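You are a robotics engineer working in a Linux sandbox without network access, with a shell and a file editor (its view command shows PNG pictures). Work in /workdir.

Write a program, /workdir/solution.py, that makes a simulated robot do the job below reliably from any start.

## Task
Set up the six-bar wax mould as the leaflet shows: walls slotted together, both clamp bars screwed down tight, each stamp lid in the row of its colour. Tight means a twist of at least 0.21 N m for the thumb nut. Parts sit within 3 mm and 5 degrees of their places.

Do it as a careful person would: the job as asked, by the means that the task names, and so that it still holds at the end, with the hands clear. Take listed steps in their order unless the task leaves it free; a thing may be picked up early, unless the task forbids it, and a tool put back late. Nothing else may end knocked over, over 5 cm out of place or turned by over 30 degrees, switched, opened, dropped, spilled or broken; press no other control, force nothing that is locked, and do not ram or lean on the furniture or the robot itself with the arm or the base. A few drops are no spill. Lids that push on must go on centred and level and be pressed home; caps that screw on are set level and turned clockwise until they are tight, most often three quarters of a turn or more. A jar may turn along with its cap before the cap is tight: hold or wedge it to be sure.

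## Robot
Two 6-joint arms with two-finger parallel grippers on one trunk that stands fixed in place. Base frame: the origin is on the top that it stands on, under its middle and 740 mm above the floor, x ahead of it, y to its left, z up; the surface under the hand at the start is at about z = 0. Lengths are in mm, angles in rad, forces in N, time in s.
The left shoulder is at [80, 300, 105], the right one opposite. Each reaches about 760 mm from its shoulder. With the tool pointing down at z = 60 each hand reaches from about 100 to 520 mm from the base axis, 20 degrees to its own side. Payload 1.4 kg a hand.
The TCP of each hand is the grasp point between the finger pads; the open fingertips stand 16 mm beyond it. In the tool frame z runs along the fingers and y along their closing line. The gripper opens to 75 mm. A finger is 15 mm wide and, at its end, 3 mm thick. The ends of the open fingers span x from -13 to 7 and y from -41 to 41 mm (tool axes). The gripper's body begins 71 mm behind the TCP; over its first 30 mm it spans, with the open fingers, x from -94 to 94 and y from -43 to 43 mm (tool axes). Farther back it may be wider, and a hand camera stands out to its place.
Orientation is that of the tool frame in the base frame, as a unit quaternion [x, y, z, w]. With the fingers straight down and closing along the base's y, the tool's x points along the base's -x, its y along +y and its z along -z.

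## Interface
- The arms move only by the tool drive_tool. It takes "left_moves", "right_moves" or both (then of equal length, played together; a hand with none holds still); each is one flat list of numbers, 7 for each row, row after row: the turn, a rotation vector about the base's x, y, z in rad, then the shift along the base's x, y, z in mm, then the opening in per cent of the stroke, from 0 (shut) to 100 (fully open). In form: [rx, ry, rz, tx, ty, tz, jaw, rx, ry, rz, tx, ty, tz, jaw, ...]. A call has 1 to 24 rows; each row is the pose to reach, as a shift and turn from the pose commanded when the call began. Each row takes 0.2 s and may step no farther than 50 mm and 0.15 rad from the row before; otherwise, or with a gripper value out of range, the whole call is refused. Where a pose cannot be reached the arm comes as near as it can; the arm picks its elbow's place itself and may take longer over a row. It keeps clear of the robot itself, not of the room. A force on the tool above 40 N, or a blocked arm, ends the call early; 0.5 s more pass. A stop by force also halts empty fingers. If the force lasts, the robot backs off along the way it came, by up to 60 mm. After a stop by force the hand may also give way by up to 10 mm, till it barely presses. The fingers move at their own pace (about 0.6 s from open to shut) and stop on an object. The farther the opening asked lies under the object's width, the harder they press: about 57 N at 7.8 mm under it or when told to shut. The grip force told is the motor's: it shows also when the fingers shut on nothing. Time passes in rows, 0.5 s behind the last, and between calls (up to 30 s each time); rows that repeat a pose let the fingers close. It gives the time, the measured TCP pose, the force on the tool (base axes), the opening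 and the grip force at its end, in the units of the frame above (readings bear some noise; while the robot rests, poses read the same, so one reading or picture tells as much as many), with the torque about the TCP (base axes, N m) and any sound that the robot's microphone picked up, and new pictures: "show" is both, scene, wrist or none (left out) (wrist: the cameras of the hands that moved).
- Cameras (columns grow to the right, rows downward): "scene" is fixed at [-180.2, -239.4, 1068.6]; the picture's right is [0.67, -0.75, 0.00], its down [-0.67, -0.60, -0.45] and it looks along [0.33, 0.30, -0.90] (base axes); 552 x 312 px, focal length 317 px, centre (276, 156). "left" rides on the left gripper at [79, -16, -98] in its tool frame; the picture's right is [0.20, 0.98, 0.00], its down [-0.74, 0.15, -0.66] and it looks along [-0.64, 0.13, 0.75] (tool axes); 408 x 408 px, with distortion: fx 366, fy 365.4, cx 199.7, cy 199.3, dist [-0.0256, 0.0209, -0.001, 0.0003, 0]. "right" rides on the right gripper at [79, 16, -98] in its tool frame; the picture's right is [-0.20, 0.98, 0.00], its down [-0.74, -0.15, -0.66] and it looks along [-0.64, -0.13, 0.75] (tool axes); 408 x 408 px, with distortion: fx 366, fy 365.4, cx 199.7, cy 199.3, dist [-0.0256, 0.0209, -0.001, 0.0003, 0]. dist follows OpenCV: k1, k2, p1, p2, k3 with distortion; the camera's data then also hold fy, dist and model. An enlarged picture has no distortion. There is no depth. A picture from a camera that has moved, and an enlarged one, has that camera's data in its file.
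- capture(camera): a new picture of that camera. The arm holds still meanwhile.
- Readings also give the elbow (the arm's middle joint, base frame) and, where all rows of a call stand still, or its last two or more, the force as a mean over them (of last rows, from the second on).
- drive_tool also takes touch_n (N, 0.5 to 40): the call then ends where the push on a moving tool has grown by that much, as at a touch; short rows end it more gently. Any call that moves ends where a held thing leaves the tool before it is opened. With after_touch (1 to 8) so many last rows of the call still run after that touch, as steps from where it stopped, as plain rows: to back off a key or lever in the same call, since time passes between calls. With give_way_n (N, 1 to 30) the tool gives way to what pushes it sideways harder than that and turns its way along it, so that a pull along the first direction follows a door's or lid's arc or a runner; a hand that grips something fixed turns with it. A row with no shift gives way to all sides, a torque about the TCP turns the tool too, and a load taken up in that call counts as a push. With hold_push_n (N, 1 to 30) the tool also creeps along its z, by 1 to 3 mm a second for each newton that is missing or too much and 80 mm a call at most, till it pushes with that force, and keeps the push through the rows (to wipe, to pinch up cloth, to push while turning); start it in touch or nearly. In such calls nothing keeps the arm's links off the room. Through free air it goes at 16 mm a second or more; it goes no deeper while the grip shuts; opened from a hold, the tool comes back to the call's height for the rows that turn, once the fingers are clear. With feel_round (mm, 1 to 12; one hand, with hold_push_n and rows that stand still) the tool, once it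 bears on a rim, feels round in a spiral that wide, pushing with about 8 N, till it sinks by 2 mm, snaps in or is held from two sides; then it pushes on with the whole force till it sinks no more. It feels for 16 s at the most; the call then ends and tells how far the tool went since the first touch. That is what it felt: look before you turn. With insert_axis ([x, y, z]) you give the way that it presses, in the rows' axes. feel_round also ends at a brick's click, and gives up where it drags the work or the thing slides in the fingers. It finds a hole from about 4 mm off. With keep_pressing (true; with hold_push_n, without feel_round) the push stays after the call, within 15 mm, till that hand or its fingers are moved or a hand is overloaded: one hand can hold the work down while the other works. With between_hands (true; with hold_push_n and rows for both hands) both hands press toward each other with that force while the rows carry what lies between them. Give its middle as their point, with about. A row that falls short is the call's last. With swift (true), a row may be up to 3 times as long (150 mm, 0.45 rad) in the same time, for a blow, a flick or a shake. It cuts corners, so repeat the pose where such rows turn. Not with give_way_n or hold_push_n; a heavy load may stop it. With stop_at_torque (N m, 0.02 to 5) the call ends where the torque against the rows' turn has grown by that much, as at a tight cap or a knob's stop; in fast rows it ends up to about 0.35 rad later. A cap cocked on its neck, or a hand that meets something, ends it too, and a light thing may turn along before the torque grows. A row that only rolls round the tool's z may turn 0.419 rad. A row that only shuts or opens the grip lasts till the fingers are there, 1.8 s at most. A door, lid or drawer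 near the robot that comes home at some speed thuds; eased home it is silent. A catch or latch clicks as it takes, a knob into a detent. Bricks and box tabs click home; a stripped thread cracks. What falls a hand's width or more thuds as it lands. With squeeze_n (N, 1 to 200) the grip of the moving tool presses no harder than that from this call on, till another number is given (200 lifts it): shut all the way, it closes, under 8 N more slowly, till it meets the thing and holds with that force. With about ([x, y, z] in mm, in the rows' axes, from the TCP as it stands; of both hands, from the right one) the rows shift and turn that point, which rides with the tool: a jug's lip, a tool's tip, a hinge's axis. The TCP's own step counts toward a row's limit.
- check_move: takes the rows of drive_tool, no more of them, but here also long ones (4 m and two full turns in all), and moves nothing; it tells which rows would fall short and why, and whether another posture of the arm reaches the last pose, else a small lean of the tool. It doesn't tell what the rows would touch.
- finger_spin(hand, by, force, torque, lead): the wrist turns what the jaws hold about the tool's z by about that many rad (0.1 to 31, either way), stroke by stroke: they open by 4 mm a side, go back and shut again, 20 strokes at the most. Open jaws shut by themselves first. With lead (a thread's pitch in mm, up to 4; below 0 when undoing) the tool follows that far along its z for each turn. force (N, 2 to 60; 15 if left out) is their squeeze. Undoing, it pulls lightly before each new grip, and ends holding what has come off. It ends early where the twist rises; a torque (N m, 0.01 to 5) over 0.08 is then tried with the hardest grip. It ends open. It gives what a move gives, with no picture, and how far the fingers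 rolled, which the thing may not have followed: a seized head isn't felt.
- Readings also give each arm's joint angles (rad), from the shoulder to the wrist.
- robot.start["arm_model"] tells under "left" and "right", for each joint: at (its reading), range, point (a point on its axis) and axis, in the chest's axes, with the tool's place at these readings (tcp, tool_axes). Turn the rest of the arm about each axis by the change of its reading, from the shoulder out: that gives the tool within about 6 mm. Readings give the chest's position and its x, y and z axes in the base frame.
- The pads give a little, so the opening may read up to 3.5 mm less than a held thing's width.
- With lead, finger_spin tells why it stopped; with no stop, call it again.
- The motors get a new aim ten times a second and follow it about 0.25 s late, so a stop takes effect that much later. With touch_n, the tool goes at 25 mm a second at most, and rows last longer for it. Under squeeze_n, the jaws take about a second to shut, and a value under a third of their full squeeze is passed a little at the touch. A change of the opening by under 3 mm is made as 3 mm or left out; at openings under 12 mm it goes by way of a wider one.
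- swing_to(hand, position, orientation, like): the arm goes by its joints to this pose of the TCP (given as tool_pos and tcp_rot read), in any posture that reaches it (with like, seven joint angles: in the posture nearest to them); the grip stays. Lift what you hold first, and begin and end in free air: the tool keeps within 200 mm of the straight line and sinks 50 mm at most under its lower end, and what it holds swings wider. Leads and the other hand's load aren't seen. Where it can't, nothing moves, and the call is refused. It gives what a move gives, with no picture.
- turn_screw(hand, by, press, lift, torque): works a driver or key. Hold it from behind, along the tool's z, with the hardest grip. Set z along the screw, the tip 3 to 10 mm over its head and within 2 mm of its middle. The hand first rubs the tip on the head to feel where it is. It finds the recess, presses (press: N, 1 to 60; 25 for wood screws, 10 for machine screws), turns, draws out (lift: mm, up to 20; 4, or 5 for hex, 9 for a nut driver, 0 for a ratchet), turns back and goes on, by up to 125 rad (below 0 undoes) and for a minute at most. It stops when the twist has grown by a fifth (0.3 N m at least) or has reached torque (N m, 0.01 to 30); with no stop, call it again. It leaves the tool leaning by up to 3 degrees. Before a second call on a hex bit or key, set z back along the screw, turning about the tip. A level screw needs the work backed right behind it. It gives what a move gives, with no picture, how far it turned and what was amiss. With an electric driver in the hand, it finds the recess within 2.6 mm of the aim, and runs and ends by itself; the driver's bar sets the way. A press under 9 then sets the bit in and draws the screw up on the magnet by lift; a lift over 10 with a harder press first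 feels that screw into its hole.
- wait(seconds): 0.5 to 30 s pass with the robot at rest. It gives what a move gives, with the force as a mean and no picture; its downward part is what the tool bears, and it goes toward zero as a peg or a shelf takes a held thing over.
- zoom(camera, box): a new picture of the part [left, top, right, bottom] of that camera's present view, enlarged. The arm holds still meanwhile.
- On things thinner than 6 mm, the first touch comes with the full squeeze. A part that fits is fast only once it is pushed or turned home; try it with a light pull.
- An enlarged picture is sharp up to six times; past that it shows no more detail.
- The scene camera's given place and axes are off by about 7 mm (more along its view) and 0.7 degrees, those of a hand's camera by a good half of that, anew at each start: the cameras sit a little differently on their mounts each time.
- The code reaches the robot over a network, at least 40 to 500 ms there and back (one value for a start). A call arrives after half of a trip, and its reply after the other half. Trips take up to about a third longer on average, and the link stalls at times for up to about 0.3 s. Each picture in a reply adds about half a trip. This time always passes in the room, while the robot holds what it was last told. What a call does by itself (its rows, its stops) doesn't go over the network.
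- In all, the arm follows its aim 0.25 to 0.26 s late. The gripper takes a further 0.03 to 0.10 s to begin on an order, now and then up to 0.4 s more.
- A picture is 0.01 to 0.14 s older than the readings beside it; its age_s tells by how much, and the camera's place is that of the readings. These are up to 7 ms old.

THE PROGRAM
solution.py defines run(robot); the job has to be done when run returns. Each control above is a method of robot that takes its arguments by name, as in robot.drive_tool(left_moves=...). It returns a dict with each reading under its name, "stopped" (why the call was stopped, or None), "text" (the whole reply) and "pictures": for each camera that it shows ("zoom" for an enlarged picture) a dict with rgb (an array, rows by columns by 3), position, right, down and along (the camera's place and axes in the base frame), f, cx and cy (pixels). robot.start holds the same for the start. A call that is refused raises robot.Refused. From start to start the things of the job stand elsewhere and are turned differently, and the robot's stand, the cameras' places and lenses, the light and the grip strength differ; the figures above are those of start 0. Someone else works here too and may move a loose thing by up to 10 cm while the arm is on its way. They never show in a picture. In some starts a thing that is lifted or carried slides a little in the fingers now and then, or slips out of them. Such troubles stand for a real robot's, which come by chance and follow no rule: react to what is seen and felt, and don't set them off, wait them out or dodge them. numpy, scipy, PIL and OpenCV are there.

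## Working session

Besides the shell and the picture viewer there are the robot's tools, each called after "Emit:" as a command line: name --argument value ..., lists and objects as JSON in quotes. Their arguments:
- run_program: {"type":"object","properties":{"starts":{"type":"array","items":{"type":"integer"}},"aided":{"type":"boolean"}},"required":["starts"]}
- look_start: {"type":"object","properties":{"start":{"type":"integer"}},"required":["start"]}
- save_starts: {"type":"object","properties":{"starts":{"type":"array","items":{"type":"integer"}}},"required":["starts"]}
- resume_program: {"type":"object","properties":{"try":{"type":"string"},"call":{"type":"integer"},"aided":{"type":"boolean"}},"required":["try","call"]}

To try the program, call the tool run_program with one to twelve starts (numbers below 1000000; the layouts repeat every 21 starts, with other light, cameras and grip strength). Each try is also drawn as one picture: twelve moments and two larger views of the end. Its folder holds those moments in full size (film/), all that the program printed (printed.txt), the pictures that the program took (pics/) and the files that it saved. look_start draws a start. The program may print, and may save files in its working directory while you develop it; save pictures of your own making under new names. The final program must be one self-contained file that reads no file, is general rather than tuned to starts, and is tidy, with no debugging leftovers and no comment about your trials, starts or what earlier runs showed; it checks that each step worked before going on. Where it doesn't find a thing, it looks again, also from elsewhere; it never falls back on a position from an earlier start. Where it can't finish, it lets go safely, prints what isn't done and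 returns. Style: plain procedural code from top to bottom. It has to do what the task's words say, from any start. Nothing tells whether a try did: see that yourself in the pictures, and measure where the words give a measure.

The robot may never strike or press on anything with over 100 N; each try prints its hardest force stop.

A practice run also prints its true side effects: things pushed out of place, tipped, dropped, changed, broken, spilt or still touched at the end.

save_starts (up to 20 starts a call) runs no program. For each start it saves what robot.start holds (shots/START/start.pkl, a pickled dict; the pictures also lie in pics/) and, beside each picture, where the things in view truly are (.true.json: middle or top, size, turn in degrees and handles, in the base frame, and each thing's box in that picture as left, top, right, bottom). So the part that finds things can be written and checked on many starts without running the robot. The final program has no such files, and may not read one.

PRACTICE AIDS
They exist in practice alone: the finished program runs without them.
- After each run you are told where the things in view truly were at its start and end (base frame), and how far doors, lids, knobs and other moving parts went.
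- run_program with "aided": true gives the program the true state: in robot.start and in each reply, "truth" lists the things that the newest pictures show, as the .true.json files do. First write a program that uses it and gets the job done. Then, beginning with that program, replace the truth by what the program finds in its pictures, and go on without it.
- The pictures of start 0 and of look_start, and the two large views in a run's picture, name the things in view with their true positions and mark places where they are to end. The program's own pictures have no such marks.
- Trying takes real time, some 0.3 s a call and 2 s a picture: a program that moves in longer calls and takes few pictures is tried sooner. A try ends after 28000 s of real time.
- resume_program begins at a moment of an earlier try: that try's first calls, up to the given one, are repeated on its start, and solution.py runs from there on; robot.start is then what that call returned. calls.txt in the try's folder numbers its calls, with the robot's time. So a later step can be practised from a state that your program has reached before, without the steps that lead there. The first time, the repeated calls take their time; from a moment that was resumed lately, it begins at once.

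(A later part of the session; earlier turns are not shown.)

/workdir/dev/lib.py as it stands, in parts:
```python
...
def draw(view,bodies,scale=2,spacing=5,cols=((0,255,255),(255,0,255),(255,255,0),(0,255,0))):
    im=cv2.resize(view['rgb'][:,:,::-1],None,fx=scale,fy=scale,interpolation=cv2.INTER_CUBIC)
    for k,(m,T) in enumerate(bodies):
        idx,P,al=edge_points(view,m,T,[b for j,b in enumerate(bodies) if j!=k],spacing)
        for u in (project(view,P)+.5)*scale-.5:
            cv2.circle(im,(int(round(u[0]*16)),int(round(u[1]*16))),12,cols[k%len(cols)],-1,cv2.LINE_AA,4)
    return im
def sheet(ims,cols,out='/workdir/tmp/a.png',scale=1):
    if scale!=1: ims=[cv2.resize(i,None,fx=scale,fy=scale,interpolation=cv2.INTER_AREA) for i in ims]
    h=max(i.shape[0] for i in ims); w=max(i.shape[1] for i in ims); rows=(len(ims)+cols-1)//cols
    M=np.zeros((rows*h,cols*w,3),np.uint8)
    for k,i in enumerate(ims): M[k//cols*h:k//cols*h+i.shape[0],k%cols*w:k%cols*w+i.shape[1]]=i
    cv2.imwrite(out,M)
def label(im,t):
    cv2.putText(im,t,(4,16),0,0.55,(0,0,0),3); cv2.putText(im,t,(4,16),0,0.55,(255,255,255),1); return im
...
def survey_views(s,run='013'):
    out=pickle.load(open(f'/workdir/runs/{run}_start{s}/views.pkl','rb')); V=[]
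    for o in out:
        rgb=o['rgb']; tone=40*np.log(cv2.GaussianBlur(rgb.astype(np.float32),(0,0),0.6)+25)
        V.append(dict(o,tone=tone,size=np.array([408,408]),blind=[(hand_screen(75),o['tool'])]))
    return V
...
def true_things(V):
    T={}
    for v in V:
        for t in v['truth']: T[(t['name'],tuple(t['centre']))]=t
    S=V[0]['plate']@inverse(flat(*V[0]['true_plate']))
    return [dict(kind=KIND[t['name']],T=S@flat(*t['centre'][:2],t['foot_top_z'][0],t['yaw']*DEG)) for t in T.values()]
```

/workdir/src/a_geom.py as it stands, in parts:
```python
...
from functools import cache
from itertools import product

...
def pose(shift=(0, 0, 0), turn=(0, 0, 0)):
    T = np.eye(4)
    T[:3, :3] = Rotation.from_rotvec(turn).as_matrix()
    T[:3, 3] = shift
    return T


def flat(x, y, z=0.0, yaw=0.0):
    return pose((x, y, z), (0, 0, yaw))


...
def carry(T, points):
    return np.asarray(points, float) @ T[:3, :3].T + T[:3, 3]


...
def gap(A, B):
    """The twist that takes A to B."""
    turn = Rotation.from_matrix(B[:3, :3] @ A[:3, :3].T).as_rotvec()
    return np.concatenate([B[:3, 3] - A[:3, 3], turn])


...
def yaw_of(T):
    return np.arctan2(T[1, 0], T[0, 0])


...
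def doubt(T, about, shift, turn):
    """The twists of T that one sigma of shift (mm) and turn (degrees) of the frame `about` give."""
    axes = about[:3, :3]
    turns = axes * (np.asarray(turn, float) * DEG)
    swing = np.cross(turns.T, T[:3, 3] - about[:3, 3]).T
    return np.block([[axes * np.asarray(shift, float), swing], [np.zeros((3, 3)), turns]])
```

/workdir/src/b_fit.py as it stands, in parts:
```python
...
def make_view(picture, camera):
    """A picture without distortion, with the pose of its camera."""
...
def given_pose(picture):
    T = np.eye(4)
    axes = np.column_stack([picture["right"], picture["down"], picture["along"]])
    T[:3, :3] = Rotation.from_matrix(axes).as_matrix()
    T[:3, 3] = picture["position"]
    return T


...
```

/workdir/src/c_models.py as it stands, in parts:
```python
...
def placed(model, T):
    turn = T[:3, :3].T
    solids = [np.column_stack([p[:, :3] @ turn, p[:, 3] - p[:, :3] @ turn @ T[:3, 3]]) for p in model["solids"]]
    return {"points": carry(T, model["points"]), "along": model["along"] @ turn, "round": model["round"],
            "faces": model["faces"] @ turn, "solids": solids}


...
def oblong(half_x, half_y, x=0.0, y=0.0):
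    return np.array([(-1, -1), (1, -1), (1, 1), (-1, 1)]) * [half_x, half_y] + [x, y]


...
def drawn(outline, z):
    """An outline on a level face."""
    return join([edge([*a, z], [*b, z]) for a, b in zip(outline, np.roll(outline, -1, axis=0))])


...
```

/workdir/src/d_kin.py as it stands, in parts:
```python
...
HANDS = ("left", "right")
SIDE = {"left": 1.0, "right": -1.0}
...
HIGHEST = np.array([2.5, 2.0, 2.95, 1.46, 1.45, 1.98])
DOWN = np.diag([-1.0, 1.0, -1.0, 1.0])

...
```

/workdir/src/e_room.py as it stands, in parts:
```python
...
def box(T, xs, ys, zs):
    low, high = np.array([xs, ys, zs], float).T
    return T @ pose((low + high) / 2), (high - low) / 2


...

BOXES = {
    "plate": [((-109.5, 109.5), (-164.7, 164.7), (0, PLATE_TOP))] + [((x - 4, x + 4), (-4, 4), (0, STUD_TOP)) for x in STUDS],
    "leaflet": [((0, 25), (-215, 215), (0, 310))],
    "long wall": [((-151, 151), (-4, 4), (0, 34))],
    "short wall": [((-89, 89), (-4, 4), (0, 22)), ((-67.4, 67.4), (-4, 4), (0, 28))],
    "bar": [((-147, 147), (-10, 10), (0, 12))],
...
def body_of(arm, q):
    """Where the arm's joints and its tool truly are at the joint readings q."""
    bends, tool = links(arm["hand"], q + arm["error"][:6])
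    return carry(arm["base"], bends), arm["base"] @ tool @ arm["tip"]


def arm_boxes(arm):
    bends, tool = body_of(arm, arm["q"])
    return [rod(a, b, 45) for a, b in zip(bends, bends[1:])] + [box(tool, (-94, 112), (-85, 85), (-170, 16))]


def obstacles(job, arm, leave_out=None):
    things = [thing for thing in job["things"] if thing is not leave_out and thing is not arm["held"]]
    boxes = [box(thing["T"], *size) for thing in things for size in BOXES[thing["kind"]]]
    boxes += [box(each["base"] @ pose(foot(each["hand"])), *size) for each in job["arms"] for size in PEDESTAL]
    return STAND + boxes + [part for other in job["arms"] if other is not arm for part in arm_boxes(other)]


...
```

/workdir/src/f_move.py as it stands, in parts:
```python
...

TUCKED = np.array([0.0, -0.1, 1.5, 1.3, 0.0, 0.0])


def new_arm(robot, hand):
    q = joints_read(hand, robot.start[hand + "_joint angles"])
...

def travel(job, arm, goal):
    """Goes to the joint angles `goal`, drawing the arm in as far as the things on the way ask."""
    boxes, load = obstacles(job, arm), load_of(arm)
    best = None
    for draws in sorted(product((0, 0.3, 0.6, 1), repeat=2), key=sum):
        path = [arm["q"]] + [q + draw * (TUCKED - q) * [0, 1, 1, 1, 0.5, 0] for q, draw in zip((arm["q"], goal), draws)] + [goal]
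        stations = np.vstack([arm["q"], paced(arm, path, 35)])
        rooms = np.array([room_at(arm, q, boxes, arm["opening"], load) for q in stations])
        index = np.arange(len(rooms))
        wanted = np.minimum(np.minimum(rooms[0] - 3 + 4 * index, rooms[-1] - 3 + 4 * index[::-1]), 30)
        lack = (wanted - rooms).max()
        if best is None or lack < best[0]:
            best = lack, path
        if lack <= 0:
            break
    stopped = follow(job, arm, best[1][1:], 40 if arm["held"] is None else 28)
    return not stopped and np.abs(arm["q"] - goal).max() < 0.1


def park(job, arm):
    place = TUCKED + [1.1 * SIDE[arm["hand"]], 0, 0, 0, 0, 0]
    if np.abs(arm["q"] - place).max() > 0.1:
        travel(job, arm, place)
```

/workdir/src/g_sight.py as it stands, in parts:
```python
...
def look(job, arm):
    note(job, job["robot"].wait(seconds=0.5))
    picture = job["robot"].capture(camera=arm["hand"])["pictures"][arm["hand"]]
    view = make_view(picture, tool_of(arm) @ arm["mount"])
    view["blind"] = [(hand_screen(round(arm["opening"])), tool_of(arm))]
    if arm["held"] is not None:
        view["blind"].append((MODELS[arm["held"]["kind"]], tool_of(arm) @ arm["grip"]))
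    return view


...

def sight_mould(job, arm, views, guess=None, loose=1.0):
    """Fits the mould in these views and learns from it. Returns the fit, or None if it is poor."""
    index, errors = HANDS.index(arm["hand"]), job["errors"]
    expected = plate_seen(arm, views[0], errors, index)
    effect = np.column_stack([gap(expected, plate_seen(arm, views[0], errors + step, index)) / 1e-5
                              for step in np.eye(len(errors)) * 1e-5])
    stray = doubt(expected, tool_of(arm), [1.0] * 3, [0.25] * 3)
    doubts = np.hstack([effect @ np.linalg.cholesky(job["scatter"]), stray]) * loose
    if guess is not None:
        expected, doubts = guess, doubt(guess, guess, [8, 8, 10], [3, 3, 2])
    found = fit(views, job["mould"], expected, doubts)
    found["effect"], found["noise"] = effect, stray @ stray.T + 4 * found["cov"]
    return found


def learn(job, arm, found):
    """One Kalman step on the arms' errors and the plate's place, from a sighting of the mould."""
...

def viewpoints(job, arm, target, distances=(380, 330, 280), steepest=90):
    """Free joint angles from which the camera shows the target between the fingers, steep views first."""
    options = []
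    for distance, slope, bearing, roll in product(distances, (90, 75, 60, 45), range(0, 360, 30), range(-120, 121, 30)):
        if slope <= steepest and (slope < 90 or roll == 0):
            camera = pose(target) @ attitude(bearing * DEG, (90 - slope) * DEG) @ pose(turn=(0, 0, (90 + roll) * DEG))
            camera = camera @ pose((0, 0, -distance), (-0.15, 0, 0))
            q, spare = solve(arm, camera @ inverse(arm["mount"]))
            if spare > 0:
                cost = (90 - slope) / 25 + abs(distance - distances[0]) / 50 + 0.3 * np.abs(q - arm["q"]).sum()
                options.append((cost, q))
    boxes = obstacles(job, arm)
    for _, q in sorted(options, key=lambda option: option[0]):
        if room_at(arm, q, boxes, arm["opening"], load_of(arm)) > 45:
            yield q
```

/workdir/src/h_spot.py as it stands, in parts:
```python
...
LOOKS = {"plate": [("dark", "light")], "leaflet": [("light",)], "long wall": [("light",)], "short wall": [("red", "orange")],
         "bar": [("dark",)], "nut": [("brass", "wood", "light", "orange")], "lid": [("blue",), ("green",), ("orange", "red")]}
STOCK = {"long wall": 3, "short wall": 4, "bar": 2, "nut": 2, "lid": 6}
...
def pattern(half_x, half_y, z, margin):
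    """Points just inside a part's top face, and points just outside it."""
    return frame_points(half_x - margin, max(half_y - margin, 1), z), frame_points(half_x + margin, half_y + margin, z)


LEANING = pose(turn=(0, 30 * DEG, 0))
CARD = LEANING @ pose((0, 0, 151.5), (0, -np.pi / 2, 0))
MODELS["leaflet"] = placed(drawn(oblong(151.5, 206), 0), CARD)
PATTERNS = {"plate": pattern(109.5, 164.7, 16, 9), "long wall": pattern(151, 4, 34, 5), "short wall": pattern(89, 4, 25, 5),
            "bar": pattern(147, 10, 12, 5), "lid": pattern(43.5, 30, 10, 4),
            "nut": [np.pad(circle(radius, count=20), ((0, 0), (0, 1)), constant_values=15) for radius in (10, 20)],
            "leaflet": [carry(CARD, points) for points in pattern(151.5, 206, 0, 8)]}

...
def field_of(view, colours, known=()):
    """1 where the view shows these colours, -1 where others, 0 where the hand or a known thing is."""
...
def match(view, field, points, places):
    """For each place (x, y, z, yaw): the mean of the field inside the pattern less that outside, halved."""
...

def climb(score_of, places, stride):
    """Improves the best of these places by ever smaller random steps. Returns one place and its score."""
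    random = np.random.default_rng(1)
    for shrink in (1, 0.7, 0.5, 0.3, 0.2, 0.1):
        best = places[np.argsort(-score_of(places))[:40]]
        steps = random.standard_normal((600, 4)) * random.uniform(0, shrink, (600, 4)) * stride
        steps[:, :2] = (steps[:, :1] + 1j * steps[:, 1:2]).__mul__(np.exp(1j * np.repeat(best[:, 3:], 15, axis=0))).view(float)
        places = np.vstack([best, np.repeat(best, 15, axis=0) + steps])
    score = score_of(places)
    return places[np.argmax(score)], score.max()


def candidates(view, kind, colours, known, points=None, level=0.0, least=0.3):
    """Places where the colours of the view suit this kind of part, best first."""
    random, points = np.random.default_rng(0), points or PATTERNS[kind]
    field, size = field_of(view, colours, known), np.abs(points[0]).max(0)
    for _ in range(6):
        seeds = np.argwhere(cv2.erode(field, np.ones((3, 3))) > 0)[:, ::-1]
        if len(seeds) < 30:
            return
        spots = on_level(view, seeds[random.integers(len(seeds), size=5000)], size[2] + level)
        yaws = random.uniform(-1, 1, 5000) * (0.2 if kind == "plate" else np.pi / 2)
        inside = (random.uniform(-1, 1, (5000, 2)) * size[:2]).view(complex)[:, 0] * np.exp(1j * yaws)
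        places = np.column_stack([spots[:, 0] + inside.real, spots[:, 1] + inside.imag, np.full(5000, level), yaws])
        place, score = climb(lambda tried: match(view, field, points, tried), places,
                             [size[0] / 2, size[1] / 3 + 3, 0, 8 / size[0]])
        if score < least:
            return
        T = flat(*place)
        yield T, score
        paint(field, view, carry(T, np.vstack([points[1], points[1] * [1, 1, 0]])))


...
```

View /workdir/tmp/a.png

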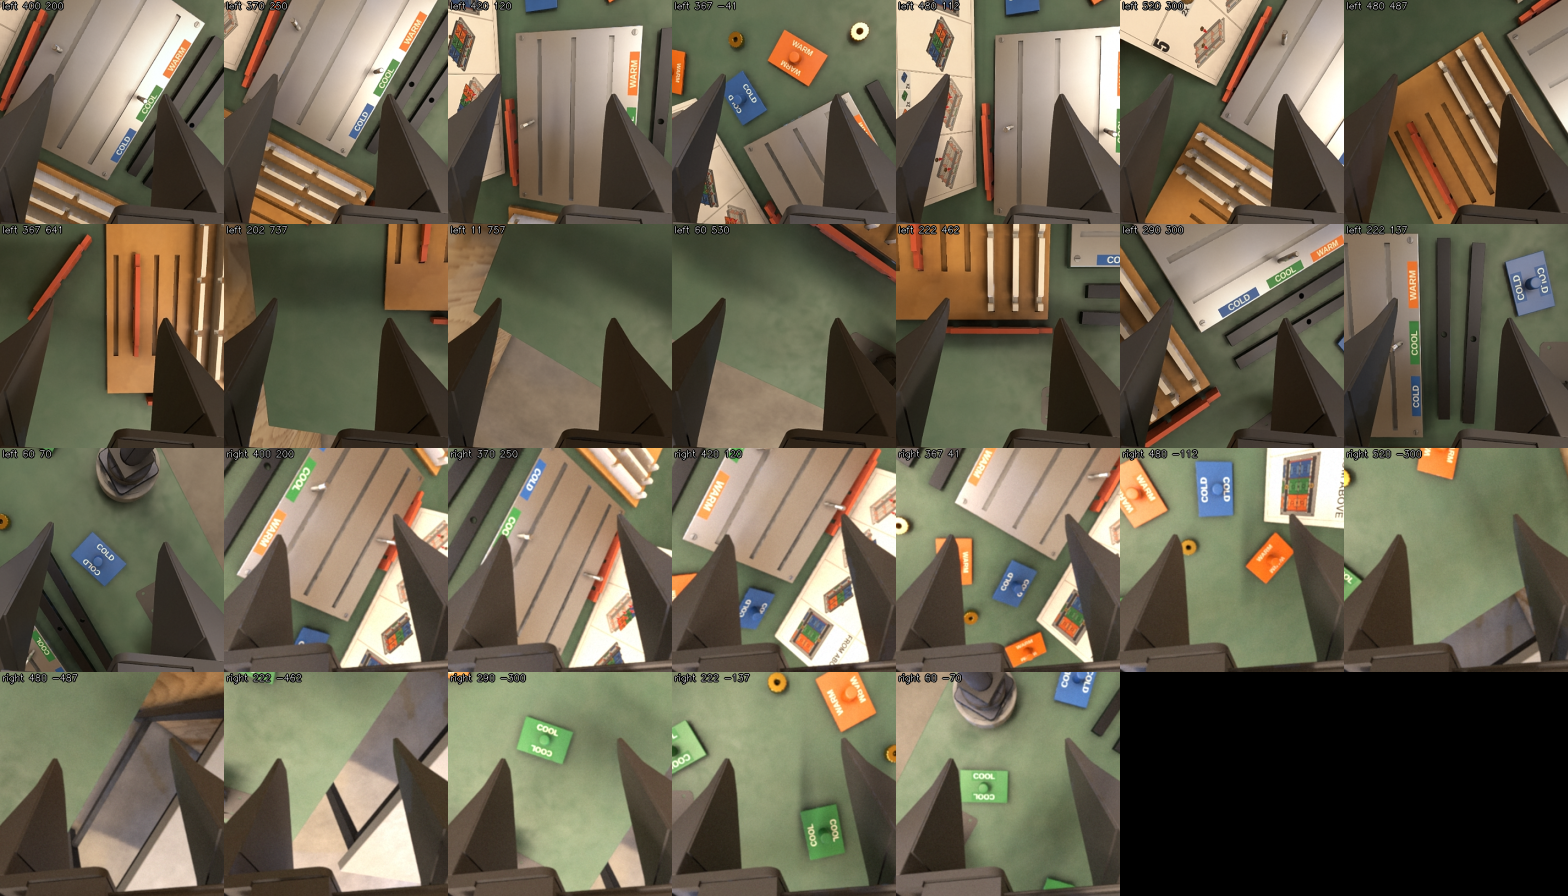

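```bash
cd /workdir; python3 - <<'E'
import re
s=open('src/h_spot.py').read()
s=s.replace("""        steps = random.standard_normal((600, 4)) * random.uniform(0, shrink, (600, 4)) * stride
        steps[:, :2] = (steps[:, :1] + 1j * steps[:, 1:2]).__mul__(np.exp(1j * np.repeat(best[:, 3:], 15, axis=0))).view(float)
        places = np.vstack([best, np.repeat(best, 15, axis=0) + steps])
""","""        steps = random.standard_normal((600, 4)) * random.uniform(0, shrink, (600, 4)) * stride
        starts = np.repeat(best, 15, axis=0)
        steps[:, :2] = turned(steps[:, :2], starts[:, 3])
        places = np.vstack([best, starts + steps])
""")
s=s.replace('''def climb(score_of''','''def turned(points, angles):
    x, y = points.T
    return np.column_stack([x * np.cos(angles) - y * np.sin(angles), x * np.sin(angles) + y * np.cos(angles)])


def climb(score_of''')
s=s.replace("""        yaws = random.uniform(-1, 1, 5000) * (0.2 if kind == "plate" else np.pi / 2)
        inside = (random.uniform(-1, 1, (5000, 2)) * size[:2]).view(complex)[:, 0] * np.exp(1j * yaws)
        places = np.column_stack([spots[:, 0] + inside.real, spots[:, 1] + inside.imag, np.full(5000, level), yaws])
""","""        yaws = random.uniform(-1, 1, 5000) * (np.pi / 2 if kind in STOCK else 0.3)
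        inside = turned(random.uniform(-1, 1, (5000, 2)) * size[:2], yaws)
        places = np.column_stack([spots[:, :2] + inside, np.full(5000, level), yaws])
""")
open('src/h_spot.py','w').write(s)
s=open('src/e_room.py').read()
print(s[s.index('BOXES = {'):s.index('STAND =')])
E
cat > tmp/t31.py <<'E'
import sys,time; sys.path.insert(0,'dev')
from lib import *
ims=[]
for s in range(int(sys.argv[1]),int(sys.argv[2])):
    st=pickle.load(open(f'shots/{s}/start.pkl','rb')); p=st['pictures']['scene']
    v=make_view(p,given_pose(p)); bodies=[]; txt=''
    for kind in ('leaflet','plate'):
        for G,sc in candidates(v,kind,LOOKS[kind][0],[],least=0.3):
            f=fit([v],MODELS[kind],G,doubt(G,G,[10,10,10],[1,1,3]))
            print(s,kind,G[:2,3].round(),'%.1f sc %.2f met %.2f'%(yaw_of(G)/DEG,sc,f['met']),f['T'][:3,3].round(),'%.1f'%(yaw_of(f['T'])/DEG))
            bodies.append((MODELS[kind],G))
    ims.append(label(draw(v,bodies,scale=1,spacing=3),str(s)))
sheet(ims,3)
E
python3 tmp/t31.py 0 12
```

```text
BOXES = {
    "plate": [((-109.5, 109.5), (-164.7, 164.7), (0, PLATE_TOP))] + [((x - 4, x + 4), (-4, 4), (0, STUD_TOP)) for x in STUDS],
    "leaflet": [((0, 25), (-215, 215), (0, 310))],
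    "long wall": [((-151, 151), (-4, 4), (0, 34))],
    "short wall": [((-89, 89), (-4, 4), (0, 22)), ((-67.4, 67.4), (-4, 4), (0, 28))],
    "bar": [((-147, 147), (-10, 10), (0, 12))],
    "nut": [((-13, 13), (-13, 13), (0, 17))],
    "lid": [((-43.5, 43.5), (-30, 30), (0, 10)), ((-9, 9), (-9, 9), (0, 32))],
}

0 leaflet [546.  96.] 3.6 sc 0.80 met 0.95 [536.  95.  14.] 3.1
0 leaflet [ 104. -494.] -0.9 sc 0.33 met 0.47 [  98. -503.   -1.] 2.6
0 plate [384. 184.] 3.2 sc 0.82 met 0.90 [392. 189.   1.] 0.6
0 plate [870.  85.] 4.0 sc 0.52 met 0.71 [871.  93.  -3.] 3.8
0 plate [639.  60.] 2.5 sc 0.53 met 0.62 [644.  56.  -2.] 2.2
0 plate [ 313. -677.] 2.1 sc 0.43 met 0.42 [ 312. -676.    7.] 0.4
0 plate [626. 456.] -7.6 sc 0.41 met 0.47 [616. 456.  -4.] -5.4
0 plate [-526.  304.] -0.1 sc 0.38 met 0.19 [-521.  303.   -3.] -0.6
1 leaflet [483. -59.] -4.7 sc 0.42 met 0.79 [484. -70.  18.] -3.6
1 plate [-220. -295.] 1.9 sc 0.53 met 0.41 [-226. -272.    6.] -0.2
1 plate [413.  15.] 7.5 sc 0.48 met 0.71 [406.  16.   6.] 1.0
1 plate [644. -89.] -1.9 sc 0.42 met 0.52 [638. -80.  -2.] 2.6
1 plate [873.  39.] 13.1 sc 0.39 met 0.56 [867.  54.  -1.] 7.2
1 plate [-214.   46.] -0.7 sc 0.40 met 0.45 [-208.   38.  -10.] 0.1
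1 plate [ 322. -580.] 10.5 sc 0.38 met 0.34 [ 321. -580.   -1.] 7.8
2 leaflet [606. 233.] 2.0 sc 0.80 met 1.00 [589. 229.  19.] -1.6
2 leaflet [-201.  907.] -1.7 sc 0.32 met 0.53 [-199.  900.  -10.] -1.0
2 plate [445. 215.] 1.1 sc 0.83 met 0.91 [429. 214.   9.] -0.5
2 plate [692. 177.] -5.3 sc 0.51 met 0.60 [703. 187. -19.] -4.6
2 plate [458. 374.] -2.7 sc 0.44 met 0.68 [437. 385.  -3.] -1.8
2 plate [ 683. -273.] -0.4 sc 0.40 met 0.30 [ 683. -274.    3.] 1.8
2 plate [372. -62.] 7.1 sc 0.37 met 0.46 [391. -51.   6.] 8.8
2 plate [308. 943.] -3.3 sc 0.37 met 0.51 [304. 944.  -5.] -0.4
3 leaflet [561. 323.] -0.3 sc 0.93 met 1.00 [555. 320.   9.] -0.9
3 leaflet [1657.  447.] 7.9 sc 0.31 met 0.81 [1660.  453.    9.] 3.6
3 leaflet [420. -79.] -17.6 sc 0.32 met 0.56 [427. -84. -12.] -14.7
3 plate [389. 204.] -0.0 sc 0.85 met 0.95 [393. 207.  -0.] -0.1
3 plate [1774.  437.] 17.3 sc 0.45 met 0.26 [1762.  445.  -15.] 12.0
3 plate [652. 267.] -1.0 sc 0.50 met 0.59 [661. 274. -14.] -1.8
3 plate [333. 350.] 1.2 sc 0.42 met 0.59 [339. 362.  -9.] 2.4
3 plate [178. 844.] -13.7 sc 0.41 met 0.58 [167. 831. -21.] -22.3
3 plate [ 674. -362.] 1.1 sc 0.40 met 0.35 [ 664. -364.   -4.] 4.0
4 leaflet [560.  17.] 0.1 sc 0.81 met 0.87 [553.  16.   6.] -1.1
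4 plate [390. 128.] 0.1 sc 0.53 met 0.63 [392. 117.   1.] 0.3
4 plate [-182.  832.] 3.7 sc 0.50 met 0.52 [-169.  835.   -1.] 7.6
4 plate [545. 612.] -14.6 sc 0.43 met 0.47 [539. 610.  -2.] -12.9
4 plate [-451.   55.] -1.5 sc 0.37 met 0.22 [-462.   51.   -1.] 0.1
4 plate [-190.  247.] -0.5 sc 0.33 met 0.42 [-195.  237.   -5.] -0.8
4 plate [-195.  -99.] -2.0 sc 0.41 met 0.22 [-196.  -93.    7.] 0.6
5 leaflet [569. 104.] -7.4 sc 0.62 met 0.82 [570. 105.  -3.] -7.0
5 leaflet [  546. -1232.] 1.8 sc 0.31 met 1.00 [  546. -1234.    -0.] 0.3
5 leaflet [-247.  685.] 17.4 sc 0.31 met 0.46 [-240.  686.    5.] 18.3
5 plate [364.   4.] 2.6 sc 0.59 met 0.57 [352.  11.  -6.] 1.0
5 plate [  649. -1057.] 1.7 sc 0.42 met 0.47 [  653. -1053.     4.] -6.7
5 plate [ 213. -882.] 0.8 sc 0.39 met 0.53 [ 238. -877.   18.] -0.8
5 plate [426. 160.] -3.3 sc 0.39 met 0.49 [414. 148. -24.] -8.4
5 plate [-599. -113.] 0.5 sc 0.36 met 0.26 [-613. -117.   -4.] 2.8
5 plate [737. 858.] -10.1 sc 0.34 met 0.44 [744. 849.  -7.] -7.0
6 leaflet [576.  94.] 2.0 sc 0.67 met 0.80 [568.  90.   9.] 0.8
6 leaflet [-136.  856.] 12.2 sc 0.31 met 0.54 [-137.  848.   -7.] 12.5
6 leaflet [104. -66.] -1.8 sc 0.34 met 0.54 [103. -64. -12.] -0.7
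6 plate [434. 163.] 0.4 sc 0.47 met 0.51 [416. 172.  -2.] -1.1
6 plate [-193.   41.] -0.2 sc 0.45 met 0.36 [-187.   46.    0.] 0.0
6 plate [386.  -5.] -3.2 sc 0.38 met 0.65 [404.  -4.  13.] -0.7
6 plate [-188.  373.] 14.0 sc 0.34 met 0.43 [-167.  383.   26.] 14.5
6 plate [-179. 1136.] 0.6 sc 0.41 met 0.45 [-171. 1158.   39.] -1.5
6 plate [-185. -306.] -1.0 sc 0.31 met 0.24 [-187. -311.   -1.] 0.0
7 leaflet [561.   5.] 0.8 sc 0.95 met 1.00 [555.   3.  13.] 1.1
7 leaflet [1311. -119.] -0.9 sc 0.49 met 0.92 [1315. -117.    4.] -0.4
7 leaflet [ 296. -182.] 15.3 sc 0.37 met 0.58 [ 302. -181.   -8.] 14.8
7 plate [393.  -2.] -0.3 sc 0.85 met 0.64 [396.  -1.   1.] -0.2
7 plate [664. -41.] 0.4 sc 0.52 met 0.73 [664. -38.  13.] 1.0
7 plate [1407. -164.] -1.8 sc 0.54 met 0.46 [1412. -163.   11.] -4.0
7 plate [448. 407.] 2.8 sc 0.52 met 0.55 [434. 425.  -5.] -0.4
7 plate [1638. -180.] -2.3 sc 0.43 met 0.42 [1608. -175.  -34.] -2.8
7 plate [-516.  242.] 2.3 sc 0.39 met 0.27 [-512.  241.   -7.] 4.5
8 leaflet [573. 156.] -0.2 sc 0.73 met 0.98 [563. 158.   5.] -1.0
8 leaflet [  84. -470.] -1.7 sc 0.30 met 0.52 [  86. -472.    2.] -2.9
8 plate [403. 185.] 0.6 sc 0.82 met 0.96 [403. 185.   3.] -0.9
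8 plate [353. 551.] -2.9 sc 0.43 met 0.47 [343. 545.  12.] -0.2
8 plate [651. 106.] -2.4 sc 0.48 met 0.54 [637. 116. -20.] -4.7
8 plate [1024. -288.] 2.4 sc 0.42 met 0.33 [1033. -287.   12.] 3.0
8 plate [890. 155.] 7.4 sc 0.41 met 0.57 [899. 148.  -3.] 4.4
8 plate [1327. -346.] 0.5 sc 0.42 met 0.50 [1324. -342.  -10.] -3.2
9 leaflet [590.  17.] 3.7 sc 0.67 met 0.76 [581.  13.   4.] 4.8
9 leaflet [148. -87.] 4.2 sc 0.32 met 0.63 [148. -92.   3.] 1.9
9 plate [433. 137.] 1.9 sc 0.50 met 0.66 [422. 145.  -0.] 1.3
9 plate [-179.   21.] 0.4 sc 0.47 met 0.29 [-162.   22.   -3.] 1.4
9 plate [-402.   19.] 0.2 sc 0.41 met 0.25 [-407.   17.   -1.] 0.5
9 plate [207. 998.] -13.7 sc 0.37 met 0.46 [ 221. 1002.   14.] -14.2
9 plate [325. -65.] 14.0 sc 0.39 met 0.43 [329. -55.  -6.] 8.3
9 plate [735. 693.] -16.6 sc 0.38 met 0.47 [757. 680.   4.] -12.1
10 leaflet [568. 224.] -4.4 sc 0.96 met 1.00 [560. 230.  12.] -3.5
10 leaflet [161. 352.] 0.5 sc 0.33 met 0.47 [178. 352.  -2.] -2.2
10 plate [393. 210.] -2.2 sc 0.85 met 0.70 [394. 208.   5.] -0.2
10 plate [701. 221.] -18.7 sc 0.49 met 0.59 [695. 218. -16.] -16.8
10 plate [ 248. -634.] -0.5 sc 0.39 met 0.44 [ 250. -633.    5.] -2.0
10 plate [356. 255.] -1.2 sc 0.43 met 0.51 [351. 249.  -2.] -1.7
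10 plate [1531.    3.] -23.7 sc 0.40 met 0.31 [1522.   -1.   -9.] -20.9
10 plate [306. 537.] 5.5 sc 0.32 met 0.50 [311. 535.   1.] 5.1
11 leaflet [550.  51.] 0.1 sc 0.74 met 0.97 [534.  55.  28.] -0.2
11 leaflet [310. 139.] -2.6 sc 0.38 met 0.67 [313. 148.   8.] -5.9
11 leaflet [-287. -526.] -7.5 sc 0.38 met 0.31 [-267. -515.   -4.] -0.8
11 leaflet [ 78. 130.] -1.8 sc 0.33 met 0.66 [ 86. 126.   8.] 1.1
11 leaflet [  78. -193.] 2.9 sc 0.32 met 0.56 [  78. -189.   -8.] 3.0
11 plate [386. -10.] -1.1 sc 0.85 met 0.79 [387. -10.  11.] -0.2
11 plate [748. -33.] -12.4 sc 0.50 met 0.67 [751. -29.   8.] -9.0
11 plate [  655. -1045.] -2.8 sc 0.48 met 0.47 [  654. -1052.    13.] -7.3
11 plate [ 351. -878.] 2.2 sc 0.46 met 0.30 [ 343. -880.   -3.] 1.8
11 plate [ 119. -871.] 0.7 sc 0.43 met 0.36 [ 133. -875.    8.] 0.8
11 plate [542. 198.] 1.3 sc 0.41 met 0.58 [542. 201.   0.] 0.1
```

View /workdir/tmp/a.png

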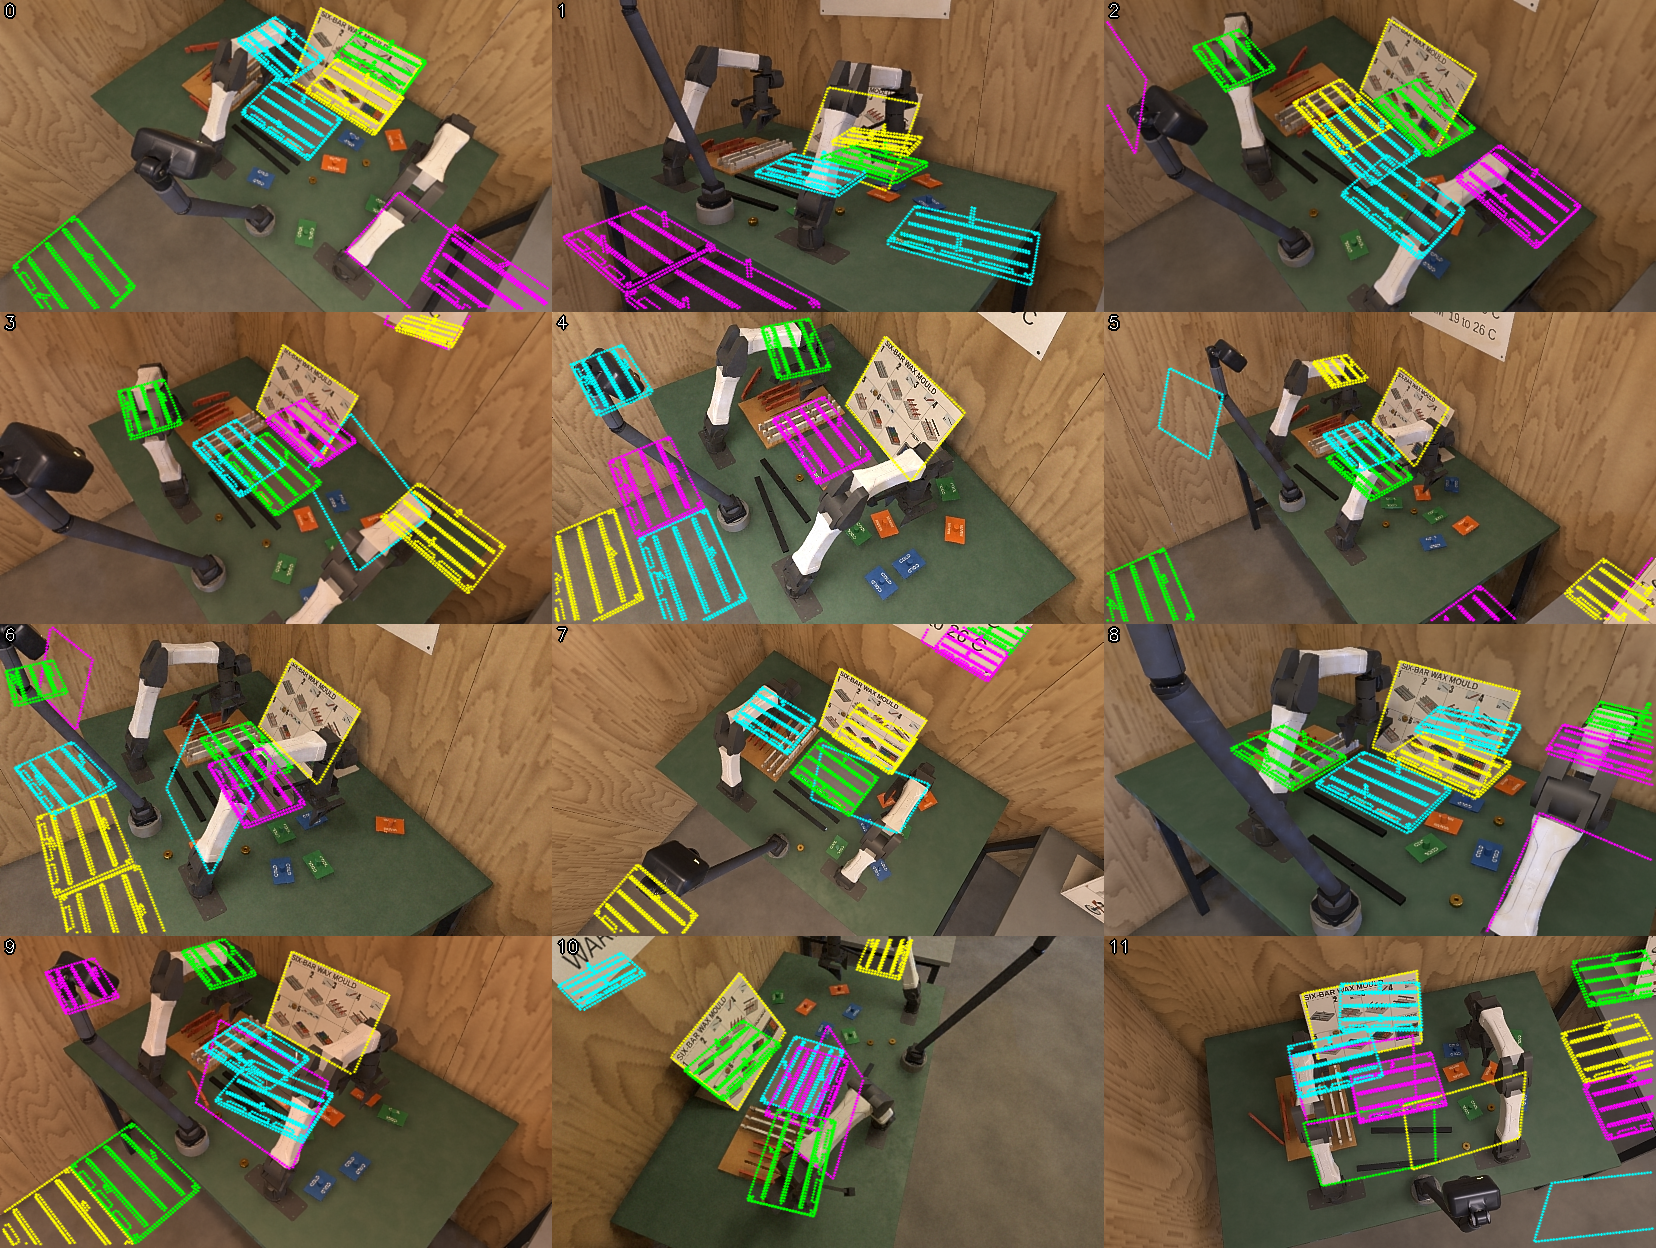

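```bash
cd /workdir; python3 - <<'E'
s=open('src/e_room.py').read()
s=s.replace('''    "leaflet": [((0, 25), (-215, 215), (0, 310))],''','''    "leaflet": [((0, 25), (-210, 210), (0, 306))],''')
open('src/e_room.py','w').write(s)
s=open('src/h_spot.py').read()
s=s.replace('''LEANING = pose(turn=(0, 30 * DEG, 0))
CARD = LEANING @ pose((0, 0, 151.5), (0, -np.pi / 2, 0))
MODELS["leaflet"] = placed(drawn(oblong(151.5, 206), 0), CARD)
''','''LEANING = pose(turn=(0, 30 * DEG, 0))
CARD = LEANING @ pose((0, 0, 151.5), (0, -np.pi / 2, 0))
''')
s=s.replace('''            "leaflet": [carry(CARD, points) for points in pattern(151.5, 206, 0, 8)]}''','''            "leaflet": [carry(CARD, np.vstack(side)) for side in zip(*(pattern(151.5, 206, 0, margin) for margin in (2, 5, 10)))]}''')
open('src/h_spot.py','w').write(s)
E
cat > tmp/t32.py <<'E'
import sys,time; sys.path.insert(0,'dev')
from lib import *
ims=[]
for s in (0,2,3,5,8,13,17,18,20,30):
    V=survey_views(s); P=V[0]['plate']; known=[dict(kind='plate',T=P)]+true_things(V); t0=time.time()
    fields=[field_of(v,('light',),known) for v in V]
    places=np.random.default_rng(0).uniform([110,-300,0,-.2],[300,300,0,.2],(1500,4))+[*P[:2,3],0,0]
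    place,score=climb(lambda tried:sum(match(v,f,PATTERNS['leaflet'],tried) for v,f in zip(V,fields)),places,[15,40,0,.05])
    print(s,place[:2]-P[:2,3],'%.1f sc %.2f  %.1fs'%(place[3]/DEG,score,time.time()-t0))
    M=placed(drawn(oblong(151.5,206),0),CARD); T=flat(*place)
    sc=[match(v,f,PATTERNS['leaflet'],place[None])[0] for v,f in zip(V,fields)]
    for k in np.argsort(sc)[::-1][:2]: ims.append(label(draw(V[k],[(M,T)],scale=1,spacing=6,cols=((0,0,255),)),str(s)))
sheet(ims,5,scale=.7)
E
python3 tmp/t32.py
```

```text
0 [154.83 -84.55] 0.9 sc 1.00  1.9s
2 [167.6   14.96] -2.5 sc 1.15  1.7s
3 [171.02 115.44] -2.2 sc 0.95  1.7s
5 [161.56  56.59] -3.4 sc 1.00  1.7s
8 [162.73 -23.06] -2.4 sc 1.05  1.7s
13 [153.09   9.1 ] -0.3 sc 1.37  2.0s
17 [154.32 -29.53] 2.3 sc 1.41  2.0s
18 [147.04   9.11] 0.2 sc 1.07  1.7s
20 [150.15  15.48] 1.2 sc 1.00  1.8s
30 [159.    26.93] 3.7 sc 1.12  1.8s
```

View /workdir/tmp/a.png

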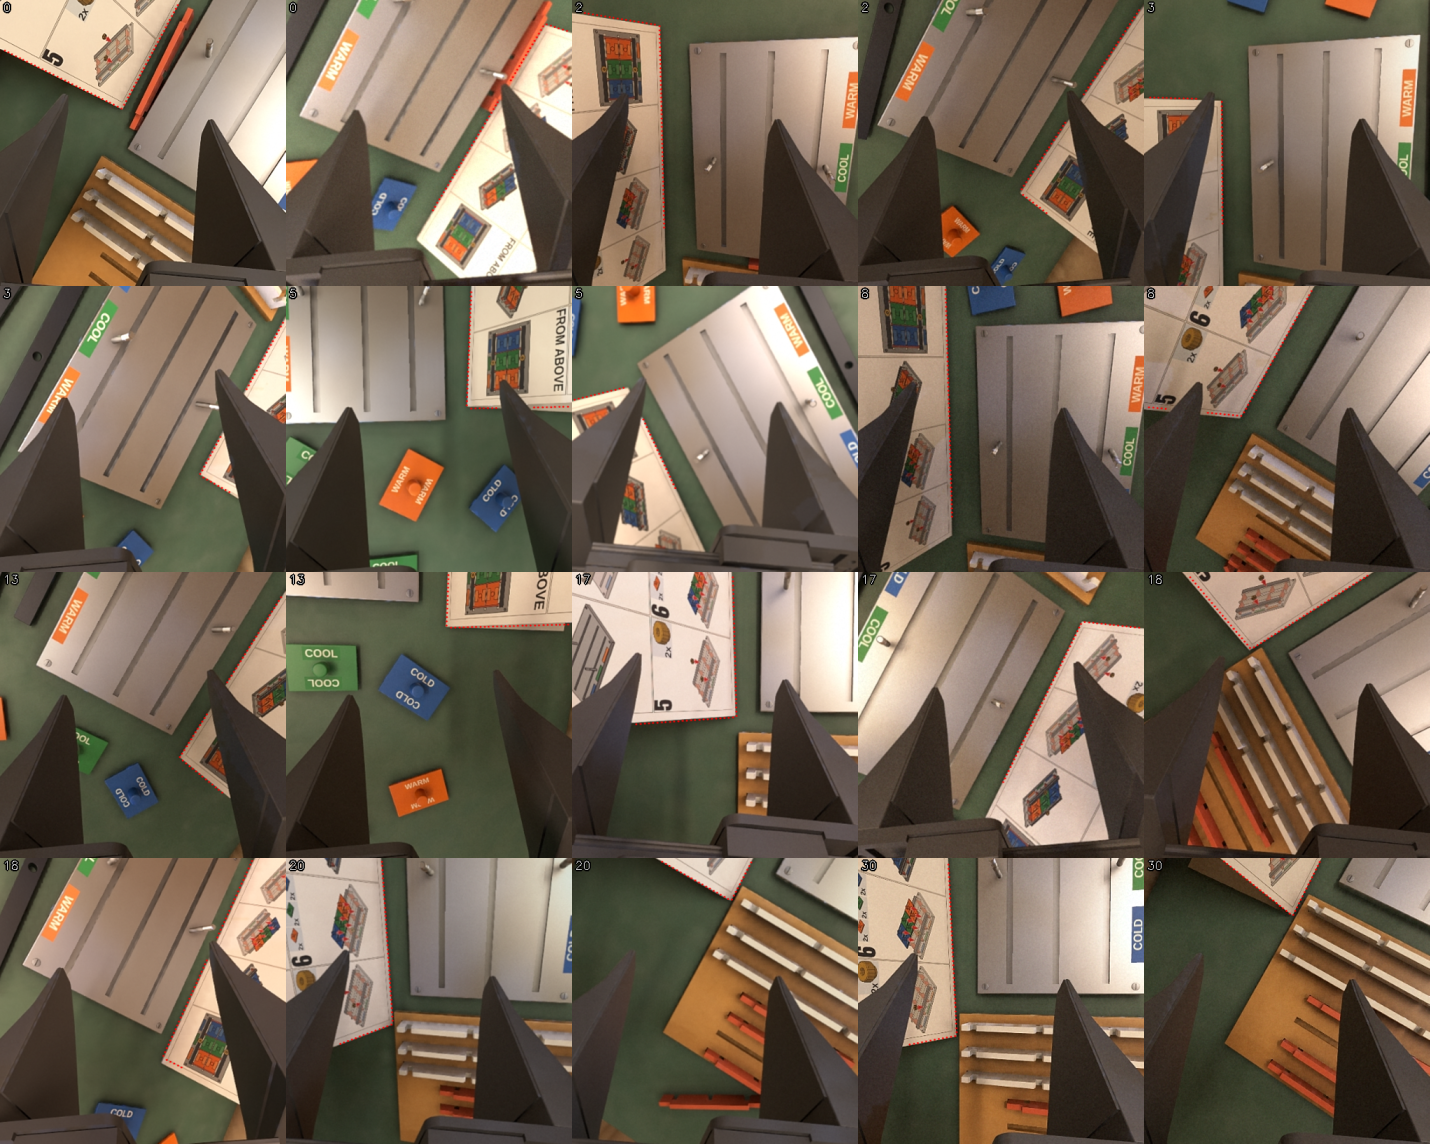

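```bash
cd /workdir; python3 - <<'E'
s=open('src/e_room.py').read()
s=s.replace('''    "leaflet": [((0, 25), (-210, 210), (0, 306))],''','''    "leaflet": [((0, 130), (-208, 208), (0, 306))],
    "room": [((400, 900), (-2000, 2000), (0, 2000)), ((-2000, 2000), (740, 1200), (0, 2000))],''')
s=s.replace('''def arm_boxes(arm):
    bends, tool = body_of(arm, arm["q"])
''','''def parked(arm):
    return TUCKED + [1.1 * SIDE[arm["hand"]], 0, 0, 0, 0, 0]


def arm_boxes(arm):
    bends, tool = body_of(arm, parked(arm))
''')
s=s.replace('''def obstacles(job, arm, leave_out=None):
    things = [thing for thing in job["things"] if thing is not leave_out and thing is not arm["held"]]
    boxes = [box(thing["T"], *size) for thing in things for size in BOXES[thing["kind"]]]
''','''def boxes_of(things):
    return [box(thing["T"], *size) for thing in things for size in BOXES[thing["kind"]]]


def obstacles(job, arm, leave_out=None):
    """All that this arm must keep clear of while the other one is parked."""
    things = [thing for thing in job["things"] if thing is not leave_out and thing is not arm["held"]]
    boxes = boxes_of(things + job["fixtures"])
''')
open('src/e_room.py','w').write(s)
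s=open('src/d_kin.py').read()
s=s.replace('''DOWN = np.diag''','''TUCKED = np.array([0.0, -0.1, 1.5, 1.3, 0.0, 0.0])
DOWN = np.diag''')
open('src/d_kin.py','w').write(s)
s=open('src/f_move.py').read()
s=s.replace('''TUCKED = np.array([0.0, -0.1, 1.5, 1.3, 0.0, 0.0])


''','')
s=s.replace('''def travel(job, arm, goal):
    """Goes to''','''def swing(job, arm, goal):
    """Goes to''')
s=s[:s.index('def park(job')]+'''def park(job, arm):
    if np.abs(arm["q"] - parked(arm)).max() > 0.1:
        swing(job, arm, parked(arm))


def travel(job, arm, goal):
    park(job, job["arms"][1 - HANDS.index(arm["hand"])])
    return swing(job, arm, goal)
'''
open('src/f_move.py','w').write(s)
s=open('src/a_geom.py').read()
s=s.replace("from itertools import product","from itertools import islice, product")
open('src/a_geom.py','w').write(s)
s=open('src/g_sight.py').read()
s+='''

def view_of(job, arm, target, distances=(380, 330, 280)):
    """Goes to where the camera shows the target, and looks. None if there is no such place."""
    for q in islice(viewpoints(job, arm, target, distances), 2):
        if travel(job, arm, q):
            return look(job, arm)
    return None
'''
s=s.replace('''def viewpoints(job, arm, target, distances=(380, 330, 280), steepest=90):''','''def viewpoints(job, arm, target, distances, steepest=90):''')
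s=s.replace('''    view["blind"] = [(hand_screen''','''    view["arm"], view["q"] = arm, arm["q"]
    view["blind"] = [(hand_screen''')
s=s.replace('''def sight_mould(job, arm, views, guess=None, loose=1.0):
    """Fits the mould in these views and learns from it. Returns the fit, or None if it is poor."""
''','''def sight_mould(job, arm, views, guess=None):
    """Fits the mould in these views and learns from it. Returns where it seems to be, or None."""
''')
s=s.replace('''np.linalg.cholesky(job["scatter"]), stray]) * loose''','''np.linalg.cholesky(job["scatter"]), stray])''')
s=s.replace('''doubt(guess, guess, [8, 8, 10], [3, 3, 2])''','''doubt(guess, guess, [2, 2, 3], [0.5, 0.5, 0.5])''')
s=s.replace('''    found["effect"], found["noise"] = effect, stray @ stray.T + 4 * found["cov"]
    return found
''','''    if found["met"] < 0.7 or found["count"] < 100:
        return None
    learn(job, effect, gap(job["plate"], found["T"]), stray @ stray.T + 4 * found["cov"])
    return found["T"]
''')
open('src/g_sight.py','w').write(s)
E
sed -n '/^def plate_seen/,/^def viewpoints/p' src/g_sight.py
```

```text
def plate_seen(arm, view, errors, index):
    """Where the plate would seem to be in this view, if the errors were these."""
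    other = dict(arm)
    set_error(other, errors[3 + 18 * index:21 + 18 * index])
    return view["T"] @ inverse(tool_of(other) @ arm["mount"]) @ flat(errors[0], errors[1], 0, errors[2])


def sight_mould(job, arm, views, guess=None):
    """Fits the mould in these views and learns from it. Returns where it seems to be, or None."""
    index, errors = HANDS.index(arm["hand"]), job["errors"]
    expected = plate_seen(arm, views[0], errors, index)
    effect = np.column_stack([gap(expected, plate_seen(arm, views[0], errors + step, index)) / 1e-5
                              for step in np.eye(len(errors)) * 1e-5])
    stray = doubt(expected, tool_of(arm), [1.0] * 3, [0.25] * 3)
    doubts = np.hstack([effect @ np.linalg.cholesky(job["scatter"]), stray])
    if guess is not None:
        expected, doubts = guess, doubt(guess, guess, [2, 2, 3], [0.5, 0.5, 0.5])
    found = fit(views, job["mould"], expected, doubts)
    if found["met"] < 0.7 or found["count"] < 100:
        return None
    learn(job, effect, gap(job["plate"], found["T"]), stray @ stray.T + 4 * found["cov"])
    return found["T"]


def learn(job, arm, found):
    """One Kalman step on the arms' errors and the plate's place, from a sighting of the mould."""
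    effect, scatter = found["effect"], job["scatter"]
    gain = scatter @ effect.T @ np.linalg.inv(effect @ scatter @ effect.T + found["noise"])
    job["errors"] = job["errors"] + gain @ gap(job["plate"], found["T"])
    scatter = scatter - gain @ effect @ scatter
    job["scatter"] = (scatter + scatter.T) / 2
    job["plate"] = flat(*job["errors"][:2], 0, job["errors"][2])
    for index, each in enumerate(job["arms"]):
        set_error(each, job["errors"][3 + 18 * index:21 + 18 * index])


def viewpoints(job, arm, target, distances, steepest=90):
```

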